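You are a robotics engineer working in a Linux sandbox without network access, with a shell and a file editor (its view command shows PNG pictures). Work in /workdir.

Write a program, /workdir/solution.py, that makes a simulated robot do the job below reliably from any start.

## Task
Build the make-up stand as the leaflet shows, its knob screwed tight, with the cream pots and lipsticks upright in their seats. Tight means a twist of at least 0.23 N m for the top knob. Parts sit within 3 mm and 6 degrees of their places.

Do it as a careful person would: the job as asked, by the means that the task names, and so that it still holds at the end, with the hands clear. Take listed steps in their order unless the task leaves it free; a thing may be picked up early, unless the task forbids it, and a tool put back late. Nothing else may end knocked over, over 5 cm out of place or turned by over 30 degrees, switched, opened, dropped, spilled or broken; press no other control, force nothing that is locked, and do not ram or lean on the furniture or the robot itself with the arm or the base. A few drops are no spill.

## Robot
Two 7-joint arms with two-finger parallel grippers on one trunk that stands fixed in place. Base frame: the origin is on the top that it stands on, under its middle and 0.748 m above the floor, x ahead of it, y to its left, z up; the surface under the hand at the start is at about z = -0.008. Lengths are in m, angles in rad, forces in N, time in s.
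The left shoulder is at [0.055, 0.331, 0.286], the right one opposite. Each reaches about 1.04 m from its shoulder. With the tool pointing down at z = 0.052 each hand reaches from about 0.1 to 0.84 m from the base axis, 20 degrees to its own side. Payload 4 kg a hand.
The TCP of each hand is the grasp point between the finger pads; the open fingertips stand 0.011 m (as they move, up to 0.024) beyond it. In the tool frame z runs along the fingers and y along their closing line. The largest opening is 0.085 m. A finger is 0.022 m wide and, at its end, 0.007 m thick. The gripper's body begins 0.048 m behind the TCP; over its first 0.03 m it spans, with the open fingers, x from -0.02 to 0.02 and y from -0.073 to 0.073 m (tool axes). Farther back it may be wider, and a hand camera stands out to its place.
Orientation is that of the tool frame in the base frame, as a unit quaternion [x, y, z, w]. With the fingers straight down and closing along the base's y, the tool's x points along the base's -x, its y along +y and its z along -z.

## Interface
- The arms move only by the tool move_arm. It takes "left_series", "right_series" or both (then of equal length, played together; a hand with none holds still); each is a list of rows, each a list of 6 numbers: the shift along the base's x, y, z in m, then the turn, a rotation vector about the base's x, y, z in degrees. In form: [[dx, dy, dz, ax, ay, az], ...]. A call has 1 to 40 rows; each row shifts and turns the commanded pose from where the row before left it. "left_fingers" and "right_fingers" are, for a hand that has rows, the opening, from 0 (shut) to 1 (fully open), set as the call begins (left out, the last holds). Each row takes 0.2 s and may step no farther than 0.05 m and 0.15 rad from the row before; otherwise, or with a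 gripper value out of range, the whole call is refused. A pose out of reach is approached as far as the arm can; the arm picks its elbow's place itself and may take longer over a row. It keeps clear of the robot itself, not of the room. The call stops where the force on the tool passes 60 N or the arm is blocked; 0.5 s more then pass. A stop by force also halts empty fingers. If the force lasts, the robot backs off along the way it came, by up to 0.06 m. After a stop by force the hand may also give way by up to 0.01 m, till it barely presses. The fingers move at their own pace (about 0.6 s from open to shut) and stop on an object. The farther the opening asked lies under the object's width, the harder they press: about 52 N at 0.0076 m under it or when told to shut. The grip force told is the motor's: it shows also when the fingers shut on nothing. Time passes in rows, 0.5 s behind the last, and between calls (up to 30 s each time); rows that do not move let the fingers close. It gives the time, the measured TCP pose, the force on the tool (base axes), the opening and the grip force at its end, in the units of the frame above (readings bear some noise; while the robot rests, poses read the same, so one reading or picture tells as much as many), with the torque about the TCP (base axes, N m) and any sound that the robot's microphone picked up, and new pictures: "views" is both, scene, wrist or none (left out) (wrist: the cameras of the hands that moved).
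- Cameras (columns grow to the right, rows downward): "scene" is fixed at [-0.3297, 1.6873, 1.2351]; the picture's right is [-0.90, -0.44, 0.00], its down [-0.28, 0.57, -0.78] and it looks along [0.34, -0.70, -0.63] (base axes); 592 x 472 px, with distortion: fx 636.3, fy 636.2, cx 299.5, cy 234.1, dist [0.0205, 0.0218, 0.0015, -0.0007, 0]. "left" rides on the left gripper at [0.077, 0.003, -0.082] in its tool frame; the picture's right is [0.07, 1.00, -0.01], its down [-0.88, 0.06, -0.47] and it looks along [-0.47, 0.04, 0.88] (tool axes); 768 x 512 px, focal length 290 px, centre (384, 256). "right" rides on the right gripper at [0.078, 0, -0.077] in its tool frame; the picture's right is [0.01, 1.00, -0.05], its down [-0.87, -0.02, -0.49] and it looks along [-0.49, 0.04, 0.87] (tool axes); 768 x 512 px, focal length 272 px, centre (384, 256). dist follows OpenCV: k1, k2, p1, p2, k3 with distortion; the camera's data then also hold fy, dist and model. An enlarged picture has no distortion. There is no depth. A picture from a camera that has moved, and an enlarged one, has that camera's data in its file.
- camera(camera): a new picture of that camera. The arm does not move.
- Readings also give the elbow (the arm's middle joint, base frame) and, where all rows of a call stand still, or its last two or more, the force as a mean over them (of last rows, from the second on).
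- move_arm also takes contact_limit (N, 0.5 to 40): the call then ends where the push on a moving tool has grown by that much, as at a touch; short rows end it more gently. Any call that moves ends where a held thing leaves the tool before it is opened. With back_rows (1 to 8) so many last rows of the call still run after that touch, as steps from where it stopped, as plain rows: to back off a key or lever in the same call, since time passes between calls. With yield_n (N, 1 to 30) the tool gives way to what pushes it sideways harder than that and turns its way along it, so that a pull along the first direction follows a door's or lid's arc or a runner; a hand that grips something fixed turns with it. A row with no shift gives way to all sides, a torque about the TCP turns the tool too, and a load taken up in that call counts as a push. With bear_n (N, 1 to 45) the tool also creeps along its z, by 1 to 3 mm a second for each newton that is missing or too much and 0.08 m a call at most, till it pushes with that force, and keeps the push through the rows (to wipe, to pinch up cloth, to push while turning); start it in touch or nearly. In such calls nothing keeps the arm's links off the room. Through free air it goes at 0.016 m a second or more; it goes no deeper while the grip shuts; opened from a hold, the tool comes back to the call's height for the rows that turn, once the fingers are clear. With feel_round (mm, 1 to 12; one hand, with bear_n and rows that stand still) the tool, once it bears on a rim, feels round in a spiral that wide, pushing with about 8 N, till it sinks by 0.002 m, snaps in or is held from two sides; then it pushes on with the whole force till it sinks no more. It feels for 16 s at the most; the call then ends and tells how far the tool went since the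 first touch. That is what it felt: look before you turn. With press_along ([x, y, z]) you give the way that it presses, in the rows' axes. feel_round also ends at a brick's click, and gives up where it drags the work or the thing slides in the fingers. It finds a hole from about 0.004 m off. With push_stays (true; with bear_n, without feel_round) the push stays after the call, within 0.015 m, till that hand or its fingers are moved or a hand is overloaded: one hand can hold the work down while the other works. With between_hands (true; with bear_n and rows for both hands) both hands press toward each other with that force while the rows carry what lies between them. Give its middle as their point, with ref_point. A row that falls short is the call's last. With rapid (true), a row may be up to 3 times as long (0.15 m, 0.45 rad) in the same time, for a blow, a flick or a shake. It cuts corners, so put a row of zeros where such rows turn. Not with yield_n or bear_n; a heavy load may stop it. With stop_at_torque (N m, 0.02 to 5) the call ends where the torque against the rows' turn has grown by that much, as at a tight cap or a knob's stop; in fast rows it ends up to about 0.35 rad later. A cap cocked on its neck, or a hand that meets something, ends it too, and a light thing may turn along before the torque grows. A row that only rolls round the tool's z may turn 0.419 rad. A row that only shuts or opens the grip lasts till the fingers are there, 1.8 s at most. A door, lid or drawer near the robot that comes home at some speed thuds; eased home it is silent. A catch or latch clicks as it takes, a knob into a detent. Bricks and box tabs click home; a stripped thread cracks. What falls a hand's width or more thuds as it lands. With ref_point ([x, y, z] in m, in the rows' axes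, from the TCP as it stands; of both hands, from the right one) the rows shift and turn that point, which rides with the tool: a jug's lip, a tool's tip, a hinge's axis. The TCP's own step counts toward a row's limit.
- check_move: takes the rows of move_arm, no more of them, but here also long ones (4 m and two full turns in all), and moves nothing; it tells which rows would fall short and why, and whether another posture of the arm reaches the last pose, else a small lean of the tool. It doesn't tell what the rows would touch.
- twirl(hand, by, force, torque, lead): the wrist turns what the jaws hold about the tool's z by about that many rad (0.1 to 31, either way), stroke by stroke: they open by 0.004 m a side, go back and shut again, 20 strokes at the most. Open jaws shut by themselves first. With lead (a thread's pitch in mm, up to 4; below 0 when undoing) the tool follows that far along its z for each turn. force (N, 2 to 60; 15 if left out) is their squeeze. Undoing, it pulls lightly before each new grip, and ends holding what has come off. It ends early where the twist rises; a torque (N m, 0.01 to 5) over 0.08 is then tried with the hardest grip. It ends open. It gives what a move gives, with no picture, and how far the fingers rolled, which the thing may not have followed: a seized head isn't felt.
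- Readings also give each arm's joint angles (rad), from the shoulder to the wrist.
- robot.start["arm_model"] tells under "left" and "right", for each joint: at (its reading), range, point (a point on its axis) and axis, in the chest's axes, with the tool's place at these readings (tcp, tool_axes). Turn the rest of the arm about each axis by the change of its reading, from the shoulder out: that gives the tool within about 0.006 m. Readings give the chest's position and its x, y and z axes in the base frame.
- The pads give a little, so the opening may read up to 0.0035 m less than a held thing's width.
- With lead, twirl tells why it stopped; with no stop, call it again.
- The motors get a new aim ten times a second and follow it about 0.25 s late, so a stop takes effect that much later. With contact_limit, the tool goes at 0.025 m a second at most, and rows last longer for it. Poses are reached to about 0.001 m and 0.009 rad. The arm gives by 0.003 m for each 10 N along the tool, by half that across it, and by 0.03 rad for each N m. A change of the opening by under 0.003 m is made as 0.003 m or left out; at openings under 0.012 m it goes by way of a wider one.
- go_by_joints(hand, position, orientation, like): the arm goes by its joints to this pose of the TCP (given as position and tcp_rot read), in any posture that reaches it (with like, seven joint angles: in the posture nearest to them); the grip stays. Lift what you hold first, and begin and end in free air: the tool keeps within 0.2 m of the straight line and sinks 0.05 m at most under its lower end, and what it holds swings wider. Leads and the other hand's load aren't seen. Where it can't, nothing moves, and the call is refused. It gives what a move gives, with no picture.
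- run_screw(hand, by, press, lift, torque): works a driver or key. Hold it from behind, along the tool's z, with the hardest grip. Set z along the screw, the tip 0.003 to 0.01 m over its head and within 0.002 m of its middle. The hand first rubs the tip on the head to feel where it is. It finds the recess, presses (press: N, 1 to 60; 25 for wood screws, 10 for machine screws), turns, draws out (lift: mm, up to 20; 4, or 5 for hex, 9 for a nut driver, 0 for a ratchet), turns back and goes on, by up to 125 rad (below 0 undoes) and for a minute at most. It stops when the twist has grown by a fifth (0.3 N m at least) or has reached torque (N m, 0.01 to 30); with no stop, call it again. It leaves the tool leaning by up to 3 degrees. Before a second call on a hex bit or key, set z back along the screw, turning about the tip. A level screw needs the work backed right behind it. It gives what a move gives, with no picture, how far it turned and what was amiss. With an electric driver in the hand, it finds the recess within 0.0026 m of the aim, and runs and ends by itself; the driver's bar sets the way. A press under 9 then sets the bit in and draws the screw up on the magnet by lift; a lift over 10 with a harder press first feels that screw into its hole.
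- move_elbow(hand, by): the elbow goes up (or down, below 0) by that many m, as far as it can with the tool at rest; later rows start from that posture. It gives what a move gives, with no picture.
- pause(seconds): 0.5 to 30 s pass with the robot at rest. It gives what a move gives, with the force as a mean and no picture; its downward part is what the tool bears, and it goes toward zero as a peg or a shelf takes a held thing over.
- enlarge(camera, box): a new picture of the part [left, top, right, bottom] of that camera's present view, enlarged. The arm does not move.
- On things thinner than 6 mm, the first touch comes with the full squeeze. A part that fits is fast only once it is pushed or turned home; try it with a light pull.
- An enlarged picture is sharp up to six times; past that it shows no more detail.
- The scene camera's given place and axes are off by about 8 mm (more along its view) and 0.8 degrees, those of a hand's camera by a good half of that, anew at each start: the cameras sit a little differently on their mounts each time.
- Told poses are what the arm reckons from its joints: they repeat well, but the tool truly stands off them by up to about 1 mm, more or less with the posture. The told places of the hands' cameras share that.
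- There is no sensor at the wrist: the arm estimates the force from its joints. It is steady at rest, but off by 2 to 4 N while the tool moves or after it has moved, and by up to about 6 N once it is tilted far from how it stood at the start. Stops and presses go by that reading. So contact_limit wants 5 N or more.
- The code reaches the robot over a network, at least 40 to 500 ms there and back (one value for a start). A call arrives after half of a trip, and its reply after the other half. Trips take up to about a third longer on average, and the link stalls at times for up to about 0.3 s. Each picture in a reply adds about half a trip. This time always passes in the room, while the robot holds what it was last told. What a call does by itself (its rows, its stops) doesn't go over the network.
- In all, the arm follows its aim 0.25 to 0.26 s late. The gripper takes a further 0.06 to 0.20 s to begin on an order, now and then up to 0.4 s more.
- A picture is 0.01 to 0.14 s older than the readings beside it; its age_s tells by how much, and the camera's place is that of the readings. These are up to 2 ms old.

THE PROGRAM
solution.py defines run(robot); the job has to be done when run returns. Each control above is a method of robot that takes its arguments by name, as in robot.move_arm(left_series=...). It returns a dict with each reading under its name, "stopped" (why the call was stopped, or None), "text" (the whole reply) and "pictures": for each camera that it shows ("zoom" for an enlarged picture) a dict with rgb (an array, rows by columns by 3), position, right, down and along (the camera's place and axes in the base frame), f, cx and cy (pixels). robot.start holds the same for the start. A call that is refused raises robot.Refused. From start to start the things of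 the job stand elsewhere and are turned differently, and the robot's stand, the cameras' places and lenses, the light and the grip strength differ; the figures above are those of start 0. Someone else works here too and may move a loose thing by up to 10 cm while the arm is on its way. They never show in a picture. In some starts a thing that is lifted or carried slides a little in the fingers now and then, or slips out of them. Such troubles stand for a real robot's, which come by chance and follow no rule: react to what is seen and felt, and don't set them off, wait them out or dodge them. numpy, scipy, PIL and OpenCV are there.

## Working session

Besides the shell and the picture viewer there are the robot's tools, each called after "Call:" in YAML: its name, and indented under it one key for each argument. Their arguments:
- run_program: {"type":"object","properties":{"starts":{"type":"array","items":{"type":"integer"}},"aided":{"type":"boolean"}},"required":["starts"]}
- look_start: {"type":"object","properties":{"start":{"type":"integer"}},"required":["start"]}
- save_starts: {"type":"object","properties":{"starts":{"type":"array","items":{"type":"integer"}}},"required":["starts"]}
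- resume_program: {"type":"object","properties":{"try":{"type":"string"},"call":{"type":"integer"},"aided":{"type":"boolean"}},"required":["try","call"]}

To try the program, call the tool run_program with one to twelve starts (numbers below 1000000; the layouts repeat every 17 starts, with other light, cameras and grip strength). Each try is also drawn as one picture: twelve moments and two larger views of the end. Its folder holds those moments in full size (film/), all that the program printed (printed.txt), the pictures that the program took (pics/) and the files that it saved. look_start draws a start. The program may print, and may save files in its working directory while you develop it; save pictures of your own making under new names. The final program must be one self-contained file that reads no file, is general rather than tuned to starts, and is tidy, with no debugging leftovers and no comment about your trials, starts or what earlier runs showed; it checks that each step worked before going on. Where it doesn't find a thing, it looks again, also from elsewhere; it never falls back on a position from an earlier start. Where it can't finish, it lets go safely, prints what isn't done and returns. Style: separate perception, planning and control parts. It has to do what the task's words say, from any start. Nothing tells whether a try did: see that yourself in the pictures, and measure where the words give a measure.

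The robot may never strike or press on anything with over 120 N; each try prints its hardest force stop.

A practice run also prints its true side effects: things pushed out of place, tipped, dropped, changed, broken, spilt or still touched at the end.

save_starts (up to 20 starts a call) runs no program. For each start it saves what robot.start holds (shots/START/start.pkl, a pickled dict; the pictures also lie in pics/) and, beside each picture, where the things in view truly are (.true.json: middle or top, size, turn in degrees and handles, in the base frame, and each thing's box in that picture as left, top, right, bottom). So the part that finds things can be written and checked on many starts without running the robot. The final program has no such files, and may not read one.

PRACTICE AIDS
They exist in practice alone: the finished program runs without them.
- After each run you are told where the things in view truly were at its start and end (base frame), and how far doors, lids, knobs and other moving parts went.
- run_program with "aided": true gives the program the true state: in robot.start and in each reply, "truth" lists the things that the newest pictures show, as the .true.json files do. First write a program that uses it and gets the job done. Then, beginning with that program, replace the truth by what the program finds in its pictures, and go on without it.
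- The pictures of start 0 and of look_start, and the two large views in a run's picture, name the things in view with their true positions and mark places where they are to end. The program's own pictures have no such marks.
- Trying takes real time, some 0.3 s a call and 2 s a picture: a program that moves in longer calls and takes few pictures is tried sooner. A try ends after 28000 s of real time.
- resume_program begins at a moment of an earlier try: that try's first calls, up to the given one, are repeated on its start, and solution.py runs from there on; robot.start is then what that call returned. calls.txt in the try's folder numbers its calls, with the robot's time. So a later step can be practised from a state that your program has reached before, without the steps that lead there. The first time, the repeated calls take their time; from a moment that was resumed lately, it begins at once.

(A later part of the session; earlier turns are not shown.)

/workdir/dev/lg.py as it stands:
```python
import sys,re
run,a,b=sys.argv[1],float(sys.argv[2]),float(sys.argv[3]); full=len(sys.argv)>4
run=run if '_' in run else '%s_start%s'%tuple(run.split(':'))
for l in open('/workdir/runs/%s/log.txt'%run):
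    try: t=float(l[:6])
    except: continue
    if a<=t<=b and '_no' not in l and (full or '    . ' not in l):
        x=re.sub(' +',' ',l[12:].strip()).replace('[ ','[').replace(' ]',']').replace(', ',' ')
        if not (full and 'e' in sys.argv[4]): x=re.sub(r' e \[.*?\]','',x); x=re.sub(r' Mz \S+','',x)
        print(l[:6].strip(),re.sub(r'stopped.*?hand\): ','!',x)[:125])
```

Call:
run_program:
  starts: [49,51,52,57,58,59,60]
  aided: true

```text
start 49: the program ran to its end; ended at 1532 s after 974 calls; force stops 0; side effects: none; picture: runs/041_start49/film.png
truly, at the start (base frame, m): stand foot middle [0.306, -0.056, 0.071], turned -100.0 degrees; large tier middle [0.522, 0.184, 0.007], turned -106.0 degrees; small tier middle [0.389, -0.406, 0.007], turned -132.0 degrees; square sleeve middle [0.397, -0.278, 0.028], turned 171.0 degrees; long divider middle [0.207, -0.278, 0.017], turned -165.0 degrees; long divider middle [0.198, -0.245, 0.017], turned -165.0 degrees; long divider middle [0.368, 0.252, 0.017], turned -13.0 degrees; long divider middle [0.34, 0.154, 0.017], turned -12.0 degrees; short divider middle [0.189, -0.212, 0.013], turned 15.0 degrees; short divider middle [0.355, 0.221, 0.013], turned 168.0 degrees; short divider middle [0.216, -0.311, 0.013], turned -165.0 degrees; short divider middle [0.337, 0.19, 0.013], turned -12.0 degrees; cream pot middle [0.231, 0.159, 0.011], turned -24.0 degrees; lipstick middle [0.132, -0.182, 0.027], turned 107.0 degrees; cream pot middle [0.107, 0.123, 0.011], turned 172.0 degrees; lipstick middle [0.266, -0.387, 0.027], turned -8.0 degrees
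truly, at the end (base frame, m): large tier middle [0.305, -0.055, 0.024], turned 166.0 degrees; small tier middle [0.305, -0.055, 0.123], turned -104.0 degrees; square sleeve middle [0.305, -0.055, 0.073], turned 76.0 degrees; long divider middle [0.254, -0.042, 0.033], turned 166.0 degrees; long divider middle [0.317, -0.004, 0.033], turned -104.0 degrees; long divider middle [0.355, -0.068, 0.033], turned -14.0 degrees; long divider middle [0.292, -0.106, 0.033], turned -104.0 degrees; short divider middle [0.315, -0.016, 0.129], turned 76.0 degrees; short divider middle [0.295, -0.093, 0.129], turned -104.0 degrees; short divider middle [0.266, -0.045, 0.129], turned 166.0 degrees; short divider middle [0.344, -0.065, 0.129], turned -14.0 degrees; cream pot middle [0.277, -0.008, 0.031], turned -88.0 degrees; lipstick middle [0.343, -0.031, 0.146], turned 27.0 degrees; cream pot middle [0.333, -0.103, 0.031], turned 94.0 degrees; lipstick middle [0.327, -0.093, 0.146], turned 125.0 degrees; cream pot middle [0.257, -0.084, 0.031], turned 128.0 degrees
t 1518 cpu 116 rss 365

start 51: the program ran to its end; ended at 684 s after 371 calls; force stops 0; side effects: none; picture: runs/041_start51/film.png
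truly, at the start (base frame, m): stand foot middle [0.258, 0.445, 0.075], turned 0.0 degrees; large tier middle [0.442, 0.755, 0.007], turned -90.0 degrees; small tier middle [0.427, 0.135, 0.007], turned -77.0 degrees; square sleeve middle [0.501, 0.382, 0.029], turned -155.0 degrees; long divider middle [0.217, 0.785, 0.018], turned 39.0 degrees; long divider middle [0.24, 0.757, 0.018], turned 39.0 degrees; long divider middle [0.262, 0.729, 0.018], turned 39.0 degrees; long divider middle [0.285, 0.701, 0.018], turned 39.0 degrees; short divider middle [0.214, 0.273, 0.014], turned 28.0 degrees; short divider middle [0.231, 0.241, 0.014], turned 28.0 degrees; short divider middle [0.247, 0.209, 0.014], turned 28.0 degrees; short divider middle [0.264, 0.177, 0.014], turned 28.0 degrees; cream pot middle [0.193, 0.078, 0.011], turned -130.0 degrees; lipstick middle [0.129, 0.453, 0.028], turned 154.0 degrees; cream pot middle [0.101, 0.532, 0.011], turned 108.0 degrees; lipstick middle [0.129, 0.273, 0.028], turned -145.0 degrees
truly, at the end (base frame, m): stand foot middle [0.259, 0.445, 0.075], turned 0.0 degrees; large tier middle [0.259, 0.446, 0.025], turned 0.0 degrees; small tier middle [0.427, 0.135, 0.007], turned -77.0 degrees; square sleeve middle [0.501, 0.382, 0.029], turned -155.0 degrees; long divider middle [0.258, 0.502, 0.035], turned 90.0 degrees; long divider middle [0.259, 0.391, 0.035], turned -90.0 degrees; long divider middle [0.314, 0.446, 0.035], turned 0.0 degrees; long divider middle [0.55, 0.761, -0.006], turned -175.0 degrees; short divider middle [0.214, 0.273, 0.014], turned 28.0 degrees; short divider middle [0.231, 0.241, 0.014], turned 28.0 degrees; short divider middle [0.247, 0.209, 0.014], turned 28.0 degrees; short divider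 middle [0.264, 0.177, 0.014], turned 28.0 degrees; cream pot middle [0.193, 0.078, 0.011], turned -130.0 degrees; lipstick middle [0.129, 0.453, 0.028], turned 154.0 degrees; cream pot middle [0.101, 0.532, 0.011], turned 108.0 degrees; lipstick middle [0.129, 0.273, 0.028], turned -145.0 degrees
Not done: 1 x long divider, 4 x pot, 1 x sleeve, 1 x small tier, 4 x short divider, 1 x knob, 4 x lipstick, tightening the knob
t 684 cpu 100 rss 388

start 52: the program ran to its end; ended at 1770 s after 1035 calls; force stops 0; side effects: none; picture: runs/041_start52/film.png
truly, at the start (base frame, m): stand foot middle [0.324, -0.04, 0.089], turned 172.0 degrees; large tier middle [0.457, 0.283, 0.015], turned -98.0 degrees; small tier middle [0.384, -0.31, 0.015], turned -88.0 degrees; square sleeve middle [0.214, 0.009, 0.039], turned 72.0 degrees; long divider middle [0.28, 0.222, 0.027], turned -4.0 degrees; long divider middle [0.286, 0.299, 0.027], turned -4.0 degrees; long divider middle [0.244, -0.286, 0.027], turned -178.0 degrees; long divider middle [0.241, -0.324, 0.027], turned 1.0 degrees; short divider middle [0.243, -0.248, 0.023], turned 1.0 degrees; short divider middle [0.283, 0.26, 0.023], turned 175.0 degrees; short divider middle [0.288, 0.337, 0.023], turned -5.0 degrees; short divider middle [0.245, -0.363, 0.023], turned 1.0 degrees; cream pot middle [0.329, 0.139, 0.02], turned -175.0 degrees; lipstick middle [0.455, -0.141, 0.038], turned 8.0 degrees; lipstick middle [0.163, -0.12, 0.038], turned 126.0 degrees; cream pot middle [0.334, -0.173, 0.02], turned 46.0 degrees
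truly, at the end (base frame, m): large tier middle [0.3, -0.001, 0.035], turned -136.0 degrees; small tier middle [0.3, 0.0, 0.147], turned -47.0 degrees; square sleeve middle [0.3, 0.0, 0.091], turned 133.0 degrees; long divider middle [0.342, -0.043, 0.045], turned -46.0 degrees; long divider middle [0.258, -0.042, 0.045], turned 45.0 degrees; long divider middle [0.259, 0.041, 0.045], turned 134.0 degrees; long divider middle [0.342, 0.041, 0.045], turned 44.0 degrees; short divider middle [0.267, -0.031, 0.153], turned 43.0 degrees; short divider middle [0.331, -0.033, 0.153], turned -47.0 degrees; short divider middle [0.268, 0.034, 0.153], turned -47.0 degrees; short divider middle [0.334, 0.032, 0.153], turned 43.0 degrees; cream pot middle [0.301, 0.061, 0.043], turned -81.0 degrees; lipstick middle [0.351, -0.002, 0.174], turned 20.0 degrees; cream pot middle [0.238, 0.0, 0.043], turned -108.0 degrees; lipstick middle [0.249, 0.001, 0.174], turned 126.0 degrees; cream pot middle [0.363, -0.002, 0.043], turned 104.0 degrees
t 1753 cpu 120 rss 360

start 57: the program ran to its end; ended at 1765 s after 970 calls; force stops 0; side effects: none; picture: runs/041_start57/film.png
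truly, at the start (base frame, m): stand foot middle [0.313, -0.161, 0.077], turned 120.0 degrees; large tier middle [0.69, -0.314, 0.009], turned -52.0 degrees; small tier middle [0.278, 0.145, 0.009], turned -128.0 degrees; square sleeve middle [0.327, -0.37, 0.031], turned 80.0 degrees; long divider middle [0.097, 0.058, 0.02], turned 47.0 degrees; long divider middle [0.124, 0.034, 0.02], turned 48.0 degrees; long divider middle [0.153, 0.014, 0.02], turned 47.0 degrees; long divider middle [0.431, -0.355, 0.02], turned 9.0 degrees; short divider middle [0.171, -0.02, 0.016], turned 47.0 degrees; short divider middle [0.441, -0.389, 0.016], turned 8.0 degrees; short divider middle [0.446, -0.425, 0.016], turned 8.0 degrees; short divider middle [0.448, -0.461, 0.016], turned 10.0 degrees; cream pot middle [0.517, -0.194, 0.013], turned -176.0 degrees; lipstick middle [0.194, -0.21, 0.03], turned 110.0 degrees; cream pot middle [0.356, -0.009, 0.013], turned 158.0 degrees; lipstick middle [0.526, -0.133, 0.03], turned -29.0 degrees
truly, at the end (base frame, m): large tier middle [0.314, -0.161, 0.027], turned 30.0 degrees; small tier middle [0.314, -0.161, 0.131], turned 120.0 degrees; square sleeve middle [0.313, -0.16, 0.079], turned 30.0 degrees; long divider middle [0.286, -0.113, 0.037], turned 120.0 degrees; long divider middle [0.266, -0.189, 0.037], turned 30.0 degrees; long divider middle [0.341, -0.208, 0.037], turned -60.0 degrees; long divider middle [0.361, -0.133, 0.037], turned 30.0 degrees; short divider middle [0.278, -0.182, 0.137], turned 30.0 degrees; short divider middle [0.335, -0.198, 0.137], turned 120.0 degrees; short divider middle [0.351, -0.14, 0.137], turned 30.0 degrees; short divider middle [0.292, -0.125, 0.137], turned 120.0 degrees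; cream pot middle [0.299, -0.217, 0.035], turned -134.0 degrees; lipstick middle [0.326, -0.116, 0.156], turned 134.0 degrees; cream pot middle [0.258, -0.146, 0.035], turned 129.0 degrees; lipstick middle [0.268, -0.149, 0.156], turned -63.0 degrees; cream pot middle [0.369, -0.176, 0.035], turned -98.0 degrees
t 1748 cpu 149 rss 500

start 58: the program ran to its end; ended at 1685 s after 1097 calls; force stops 0; side effects: none; picture: runs/041_start58/film.png
truly, at the start (base frame, m): stand foot middle [0.433, 0.1, 0.079], turned -73.0 degrees; large tier middle [0.52, 0.312, 0.01], turned -108.0 degrees; small tier middle [0.46, -0.275, 0.01], turned -100.0 degrees; square sleeve middle [0.527, 0.031, 0.033], turned -161.0 degrees; long divider middle [0.254, 0.254, 0.021], turned 9.0 degrees; long divider middle [0.269, 0.22, 0.021], turned 10.0 degrees; long divider middle [0.265, 0.183, 0.021], turned 9.0 degrees; long divider middle [0.27, 0.147, 0.021], turned 9.0 degrees; short divider middle [0.308, -0.179, 0.017], turned -16.0 degrees; short divider middle [0.298, -0.214, 0.017], turned -16.0 degrees; short divider middle [0.281, -0.247, 0.017], turned -14.0 degrees; short divider middle [0.279, -0.284, 0.017], turned -16.0 degrees; cream pot middle [0.444, -0.05, 0.014], turned 159.0 degrees; lipstick middle [0.26, -0.078, 0.031], turned 60.0 degrees; cream pot middle [0.49, -0.157, 0.014], turned -57.0 degrees; lipstick middle [0.209, -0.047, 0.031], turned -112.0 degrees
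truly, at the end (base frame, m): large tier middle [0.382, -0.001, 0.028], turned -95.0 degrees; small tier middle [0.382, -0.001, 0.134], turned -95.0 degrees; square sleeve middle [0.381, -0.001, 0.081], turned 175.0 degrees; long divider middle [0.386, 0.054, 0.038], turned 85.0 degrees; long divider middle [0.327, 0.003, 0.038], turned -5.0 degrees; long divider middle [0.377, -0.057, 0.038], turned -95.0 degrees; long divider middle [0.437, -0.006, 0.038], turned -5.0 degrees; short divider middle [0.385, 0.041, 0.14], turned 85.0 degrees; short divider middle [0.34, 0.002, 0.14], turned -5.0 degrees; short divider middle [0.425, -0.005, 0.14], turned -5.0 degrees; short divider middle [0.378, -0.045, 0.14], turned 85.0 degrees; cream pot middle [0.42, -0.046, 0.036], turned 139.0 degrees; lipstick middle [0.418, 0.029, 0.159], turned 21.0 degrees; cream pot middle [0.344, 0.044, 0.036], turned -156.0 degrees; lipstick middle [0.346, -0.032, 0.159], turned -108.0 degrees; cream pot middle [0.427, 0.036, 0.036], turned 41.0 degrees
t 1669 cpu 131 rss 372

start 59: the program ran to its end; ended at 2408 s after 1282 calls; force stops 0; side effects: none; picture: runs/041_start59/film.png
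truly, at the start (base frame, m): stand foot middle [0.412, 0.388, 0.073], turned 119.0 degrees; large tier middle [0.527, 0.75, 0.008], turned -86.0 degrees; small tier middle [0.454, 0.146, 0.008], turned -120.0 degrees; square sleeve middle [0.358, 0.521, 0.029], turned 101.0 degrees; long divider middle [0.279, 0.837, 0.018], turned 33.0 degrees; long divider middle [0.297, 0.808, 0.018], turned 33.0 degrees; long divider middle [0.316, 0.78, 0.018], turned 33.0 degrees; long divider middle [0.334, 0.751, 0.018], turned 33.0 degrees; short divider middle [0.175, 0.226, 0.014], turned 27.0 degrees; short divider middle [0.19, 0.196, 0.014], turned 27.0 degrees; short divider middle [0.206, 0.165, 0.014], turned 27.0 degrees; short divider middle [0.221, 0.135, 0.014], turned 27.0 degrees; cream pot middle [0.183, 0.527, 0.012], turned -38.0 degrees; lipstick middle [0.154, 0.409, 0.028], turned 19.0 degrees; cream pot middle [0.261, 0.322, 0.012], turned -106.0 degrees; lipstick middle [0.21, 0.477, 0.028], turned -4.0 degrees
truly, at the end (base frame, m): large tier middle [0.401, 0.323, 0.025], turned 178.0 degrees; small tier middle [0.401, 0.322, 0.124], turned -93.0 degrees; square sleeve middle [0.401, 0.323, 0.075], turned 88.0 degrees; long divider middle [0.403, 0.375, 0.034], turned -92.0 degrees; long divider middle [0.399, 0.27, 0.034], turned -92.0 degrees; long divider middle [0.453, 0.321, 0.034], turned -2.0 degrees; long divider middle [0.349, 0.325, 0.034], turned -2.0 degrees; short divider middle [0.361, 0.325, 0.13], turned 177.0 degrees; short divider middle [0.398, 0.283, 0.13], turned -93.0 degrees; short divider middle [0.403, 0.362, 0.13], turned 87.0 degrees; short divider middle [0.441, 0.32, 0.13], turned 177.0 degrees; cream pot middle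 [0.363, 0.364, 0.032], turned -11.0 degrees; lipstick middle [0.37, 0.355, 0.148], turned 63.0 degrees; cream pot middle [0.438, 0.282, 0.032], turned -140.0 degrees; lipstick middle [0.368, 0.293, 0.148], turned 9.0 degrees; cream pot middle [0.441, 0.361, 0.032], turned -118.0 degrees
t 2389 cpu 241 rss 379

start 60: the program ran to its end; ended at 1814 s after 1025 calls; force stops 0; side effects: none; picture: runs/041_start60/film.png
truly, at the start (base frame, m): stand foot middle [0.33, 0.122, 0.068], turned -58.0 degrees; large tier middle [0.477, 0.322, 0.004], turned -96.0 degrees; small tier middle [0.369, -0.307, 0.004], turned -66.0 degrees; square sleeve middle [0.136, -0.216, 0.025], turned 114.0 degrees; long divider middle [0.219, -0.236, 0.015], turned -7.0 degrees; long divider middle [0.207, -0.269, 0.015], turned 174.0 degrees; long divider middle [0.323, 0.315, 0.015], turned 2.0 degrees; long divider middle [0.199, -0.335, 0.015], turned -7.0 degrees; short divider middle [0.311, 0.382, 0.011], turned 1.0 degrees; short divider middle [0.321, 0.349, 0.011], turned -179.0 degrees; short divider middle [0.21, -0.303, 0.011], turned -8.0 degrees; short divider middle [0.324, 0.281, 0.011], turned 1.0 degrees; cream pot middle [0.135, -0.124, 0.008], turned -33.0 degrees; lipstick middle [0.267, -0.079, 0.024], turned 70.0 degrees; cream pot middle [0.415, -0.082, 0.008], turned -11.0 degrees; lipstick middle [0.191, 0.176, 0.024], turned -2.0 degrees
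truly, at the end (base frame, m): large tier middle [0.332, 0.118, 0.021], turned -154.0 degrees; small tier middle [0.332, 0.118, 0.12], turned -63.0 degrees; square sleeve middle [0.332, 0.118, 0.07], turned 27.0 degrees; long divider middle [0.286, 0.095, 0.03], turned 26.0 degrees; long divider middle [0.355, 0.072, 0.03], turned 116.0 degrees; long divider middle [0.309, 0.165, 0.03], turned -64.0 degrees; long divider middle [0.379, 0.142, 0.03], turned 26.0 degrees; short divider middle [0.35, 0.083, 0.125], turned -63.0 degrees; short divider middle [0.296, 0.1, 0.125], turned 27.0 degrees; short divider middle [0.314, 0.153, 0.125], turned 117.0 degrees; short divider middle [0.367, 0.136, 0.125], turned -153.0 degrees; cream pot middle [0.28, 0.136, 0.029], turned 37.0 degrees; lipstick middle [0.319, 0.076, 0.143], turned 97.0 degrees; cream pot middle [0.384, 0.1, 0.029], turned -92.0 degrees; lipstick middle [0.291, 0.131, 0.143], turned 74.0 degrees; cream pot middle [0.314, 0.066, 0.029], turned 130.0 degrees
t 1796 cpu 144 rss 360
```

```bash
cd /workdir && ls && wc -l src/* && python dev/lg.py 041:51 400 700 | cut -c1-220 | tail -50
```

```text
dev
pics
runs
shots
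solution.py
src
start0
   127 src/a_geom.py
   291 src/b_shapes.py
   213 src/c_fit.py
   405 src/d_find.py
    90 src/dd_close.py
   147 src/e_scene.py
    82 src/f_kin.py
   203 src/g_space.py
   415 src/h_plan.py
   207 src/i_arm.py
   233 src/j_scout.py
   299 src/k_handler.py
   172 src/l_job.py
  2884 total
459.4 search 0 {'long divider': 1} 0 0
465.2 search 2 {'long divider': 1} 0 4
469.5 search 4 {} 0 0
469.5 found long divider [0.305 0.787 -0.006] yaw -132 tilt 90.0 [np.float64(1.0)]
469.5 PICK left long divider [0.217 0.786 0.017] cost 0.6 lean 10
481.1 FIT 043 find long divider q 0.92 w 0.84 n 697 [-0.1 -0.7 0.7 0.1 0.1 -0.1]
484.3 FIT 044 find long divider q 0.92 w 0.91 n 321 [0. -0.3 0.1 -0.2 -0.2 0.]
490.4 INSERT left long divider 3
498.8 FIT 045 held long divider q 0.94 w 0.93 n 176 [0.3 -0.7 0. -0.2 -0.1 -0.]
498.8 FIT 046 stand large tier q 0.89 w 0.83 n 1067 [-0.4 -0.1 -0.1 -0. -0. 0.3]
504.1 FIT 047 held long divider q 0.96 w 0.96 n 130 [-0.4 0.6 -0. -0. -0.1 0.1]
504.1 DOWN long divider 0 0 off [0. 1.5 1.2 0.4 -0.1 -0.2]
511.8 FIT 048 left long divider q 0.94 w 0.50 n 729 [0.1 1.4 0.3 -0.1 0.4 -0.]
511.8 LEFT long divider off [-0.1 1.3 0.3 -0.1 0.4 -0.]
511.8 PICK left long divider [0.305 0.787 -0.007] cost 5.5 lean 90
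528.9 FIT 049 find long divider q 0.98 w 0.61 n 626 [0.3 0.7 0.9 -0.3 1.3 -0.3]
531.4 FIT 050 find long divider q 0.98 w 0.83 n 338 [-0.3 -0.5 0.8 0. -0. 0.1]
536.8 HAND OVER left [0.424 0.492 0.17] cost 11.8 [-0.806 0.867 0.468 1.475 -0.343 1.056 -2.628] [-0.796 0.726 0.001 1.545 -0.495 1
543.4 FIT 051 held long divider q 0.96 w 0.95 n 267 [-0.6 -0.2 -0.8 0.3 0.1 -0.3]
553.4 FIT 052 left long divider q 0.98 w 0.98 n 329 [-0.4 0.2 0.8 -0. 0.4 0.7]
555.0 FIT 053 left long divider q 0.98 w 0.98 n 627 [-0.2 -0.4 0.4 0.1 -0.6 -0.5]
562.3 INSERT right long divider 4
562.3 INSERT right long divider 5
579.2 FIT 054 held long divider q 0.98 w 0.63 n 149 [-0.3 -0.3 0. 0.1 0.1 0.1]
579.2 FIT 055 stand large tier q 0.89 w 0.84 n 1604 [0.1 -0.1 -0.2 0.1 -0. -0.]
584.4 FIT 056 held long divider q 0.95 w 0.72 n 149 [0.3 0.2 0. 0. 0. 0.]
584.4 DOWN long divider 0 0 off [-0.2 0.5 2. 0.1 0.2 -0.2]
592.8 FIT 057 left long divider q 0.91 w 0.57 n 736 [-0.4 0.8 0.5 0. 0.3 -0.3]
592.8 LEFT long divider off [-0.5 0.8 0.5 0. 0.3 -0.3]
592.8 PICK left long divider [0.317 0.61 0.033] cost 4.5 lean 70
620.8 FIT 058 find long divider q 0.91 w 0.55 n 683 [0.2 0.1 0.7 -0.1 0.1 0.1]
623.5 FIT 059 find long divider q 0.93 w 0.60 n 348 [-0.1 -0.1 0.1 0. 0. 0.1]
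629.3 SET DOWN left long divider [0.55 0.75 -0.009]
637.9 REFUSED [-0.592 0.21 0.527 1.868 0.725 -0.121 -1.712] [-1.208 0.46 0.039 1.722 1.67 -1.123 -1.041] the left arm refused to mo
647.5 FIT 060 held long divider q 0.98 w 0.98 n 292 [0.6 -0.3 -0. 2.5 -0.1 -0.1]
651.3 FIT 061 held long divider q 0.95 w 0.94 n 291 [-0.3 0.6 -0.1 0.1 0.1 -0.1]
654.2 TROUBLE no hand has room to move the long divider
654.2 TROUBLE no hand has room to move the long divider
654.2 TROUBLE no hand has room to move the long divider
654.2 TROUBLE no hand has room to move the long divider
654.2 TROUBLE no hand has room to move the long divider
654.2 TROUBLE no hand has room to move the long divider
654.2 TROUBLE no hand has room to move the long divider
654.2 TROUBLE no hand has room to move the long divider
654.2 TROUBLE no hand has room to move the long divider
654.2 TROUBLE no hand has room to move the long divider
654.2 TROUBLE no hand has room to move the long divider
654.2 TROUBLE no hand has room to move the long divider
654.2 TROUBLE no hand has room to move the long divider
683.5 END False
```

```bash
cd /workdir && cat src/l_job.py
```

```text
# =====================================================================================
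# The job
# =====================================================================================

class Job:
    """Works through the leaflet. What comes next follows from the scene, so any step can be tried again."""

    PATIENCE = 60  # how many steps may pass without the stand growing; one that fails counts three times
    MOST_DROPS = 30  # each of them makes a new situation, and so gives back some patience

    def __init__(self, robot):
        self.handler = Handler(robot)
        self.planner = self.handler.planner
        self.explored = self.sought = self.sited = self.tight = self.finished = False

    @property
    def scene(self):
        return self.handler.scene

    def run(self):
        idle = grown = drops = 0
        while not self.finished and idle < self.PATIENCE and drops < self.MOST_DROPS:
            self.planner.variety = np.clip(0.15 * (idle - 8), 0, 3)
            try:
                self._advance()
                size = len(self.scene.filled) + self.tight
                idle, grown = (0, size) if size > grown else (idle + 1, grown)
            except Trouble as trouble:
                idle, self.sought = idle + 3, False
                print(f"Trying again: {trouble}.")
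                note("TROUBLE", trouble); keep(None, self.handler)  #dev
                if isinstance(trouble, Dropped):
                    idle, drops = idle // 2, drops + 1
                    self.scene.lose([trouble.thing])
                    self.scene.stand_sure = False
        if not self.finished:
            self._give_up()

    def _advance(self):
        handler, scene = self.handler, self.scene
        for arm in handler.arms:
            handler.back_off(arm)
        if not self.explored:
            handler.explore()
            self.explored = True
        elif len(scene.filled) == 1 and not scene.stand_sure:
            scene.lose(scene.built())
            scene.filled, self.sited = [], False
        elif scene.missing(handler.loads) and not self.sought:
            handler.search()
            self.sought = True
        elif scene.filled and not scene.stand_sure:
            handler.find_stand()
        elif handler.loads:
            self._put_away(next(arm for arm in handler.arms if arm.load))
        elif len(scene.filled) < 2 and self._prepare_site():
            return
        elif scene.knob_place in scene.filled and not self.tight:
            handler.tighten(scene.knob_place)
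            self.tight, scene.stand_sure = True, False
        elif scene.open_places():
            self._fill(scene.open_places())
        else:
            for arm in handler.arms:
                handler.rest(arm)
            self.finished = True

    def _stock(self, kind):
        if not self.scene.stock(kind):
            raise Trouble(f"a {kind} is nowhere to be seen")
        return self.scene.stock(kind)

    def _prepare_site(self):
        """Does the next thing that is needed for the foot to stand ready and clear, and tells whether there was one."""
        scene = self.scene
        if not self.sited:
            scene.stand, self.sited = self.planner.site(scene, self._stock("foot")[0]), True
            note("SITE", scene.stand[:3, 3], yaw_of(scene.stand))  #dev
        clutter = [thing for thing in self.planner.in_the_way(scene, scene.stand) if thing in scene.loose]
        if clutter:
            self._set_aside(clutter)
        elif scene.filled and (move := self.planner.staging(scene, self.planner.shut_in(scene))):
            self._move(*move)
        elif not scene.filled:
            foot = self._stock("foot")[0]
            if foot.pose is not scene.stand:
                self.sited = False
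                self._move(self.planner.transfers(scene, [foot], [scene.stand], HOVER)[0][0], scene.stand)
            scene.lose(scene.stock("foot"))
            scene.filled.append(scene.places[0])
            self.sited = True
            self.handler.find_stand()
        else:
            return False
        return True

    def _shove(self, thing):
        """Slides a thing that has tipped over into the open, and tells whether that could be done."""
        shove = thing.tipped and self.planner.shove(self.scene, thing)
        if shove:
            self.sought = False
            self.handler.shove(thing, *shove)
        return bool(shove)

    def _pick(self, transfer):
        """Picks a part up. If the fingers keep missing it, it has to lie elsewhere."""
        try:
            self.handler.pick(transfer)
        except Missed:
            if self.planner.variety:
                self._shove(transfer.thing)
            raise

    def _move(self, transfer, goal):
        if transfer is NO_TRANSFER:
            raise NoRoute("no hand can move the part")
        self._pick(transfer)
        self.handler.set_down(transfer.arm, goal)

    def _set_aside(self, things, places=()):
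        """Moves one of the things to a free spot, from which it can be taken to one of the places."""
        scene, planner = self.scene, self.planner
        move = planner.staging(scene, things, places)
        if not move and any(map(self._shove, things)):
            return
        move = move or planner.staging(scene, planner.hindrances(scene, things + [scene.part_at(place) for place in places]))
        if not move:
            self.handler.look_round(things)
            raise NoRoute(f"no hand has room to move the {things[0].kind}")
        self._move(*move)

    def _fill(self, places):
        kind, planned = places[0].kind, None
        if pairs := self.planner.pairings(self.scene, places):
            transfer, planned = pairs[0]
            self._pick(transfer)
        elif relay := next(filter(None, (self.planner.relay(self.scene, thing, places) for thing in self._stock(kind))), None):
            first, offer, transfer = relay
            self._pick(first)
            self.handler.hand_over(offer, transfer)
        else:
            return self._set_aside(self._stock(kind), places)
        for place in sorted(places, key=lambda place: place is not planned):
            with contextlib.suppress(NoRoute):
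                return self.handler.insert(transfer.arm, place)
        raise NoRoute(f"there is no way to the place of the {kind}")

    def _put_away(self, arm):
        """Frees a hand of a part that could not be built in."""
        spots = self.planner.free_spots(self.scene, arm.load.shape.radius, arm.pose[:3, 3])
        for axes, spot in itertools.product([UPRIGHT, ON_SIDE] * (not arm.hold.plunge) + [ON_FACE], spots):
            for goal in resting_poses(arm.load.shape, axes, spot):
                with contextlib.suppress(NoRoute):
                    return self.handler.set_down(arm, goal)
        raise NoRoute(f"there is no room to put the {arm.load.kind} down")

    def _give_up(self):
        for arm in self.handler.arms:
            with contextlib.suppress(Trouble):
                self.handler.back_off(arm)
                if arm.load:
                    arm.feel(raised(arm.pose, self.scene.room.level - arm.held.corners[:, 2].min()))
                    self.handler.release(arm)
        for arm in self.handler.arms:
            with contextlib.suppress(Trouble):
                self.handler.rest(arm)
        undone = Counter(place.kind for place in self.scene.places if place not in self.scene.filled)
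        print("Not done:", ", ".join([f"{count} x {kind}" for kind, count in undone.items()] + ["tightening the knob"] * (not self.tight)))


def run(robot):
    Job(robot).run()
```

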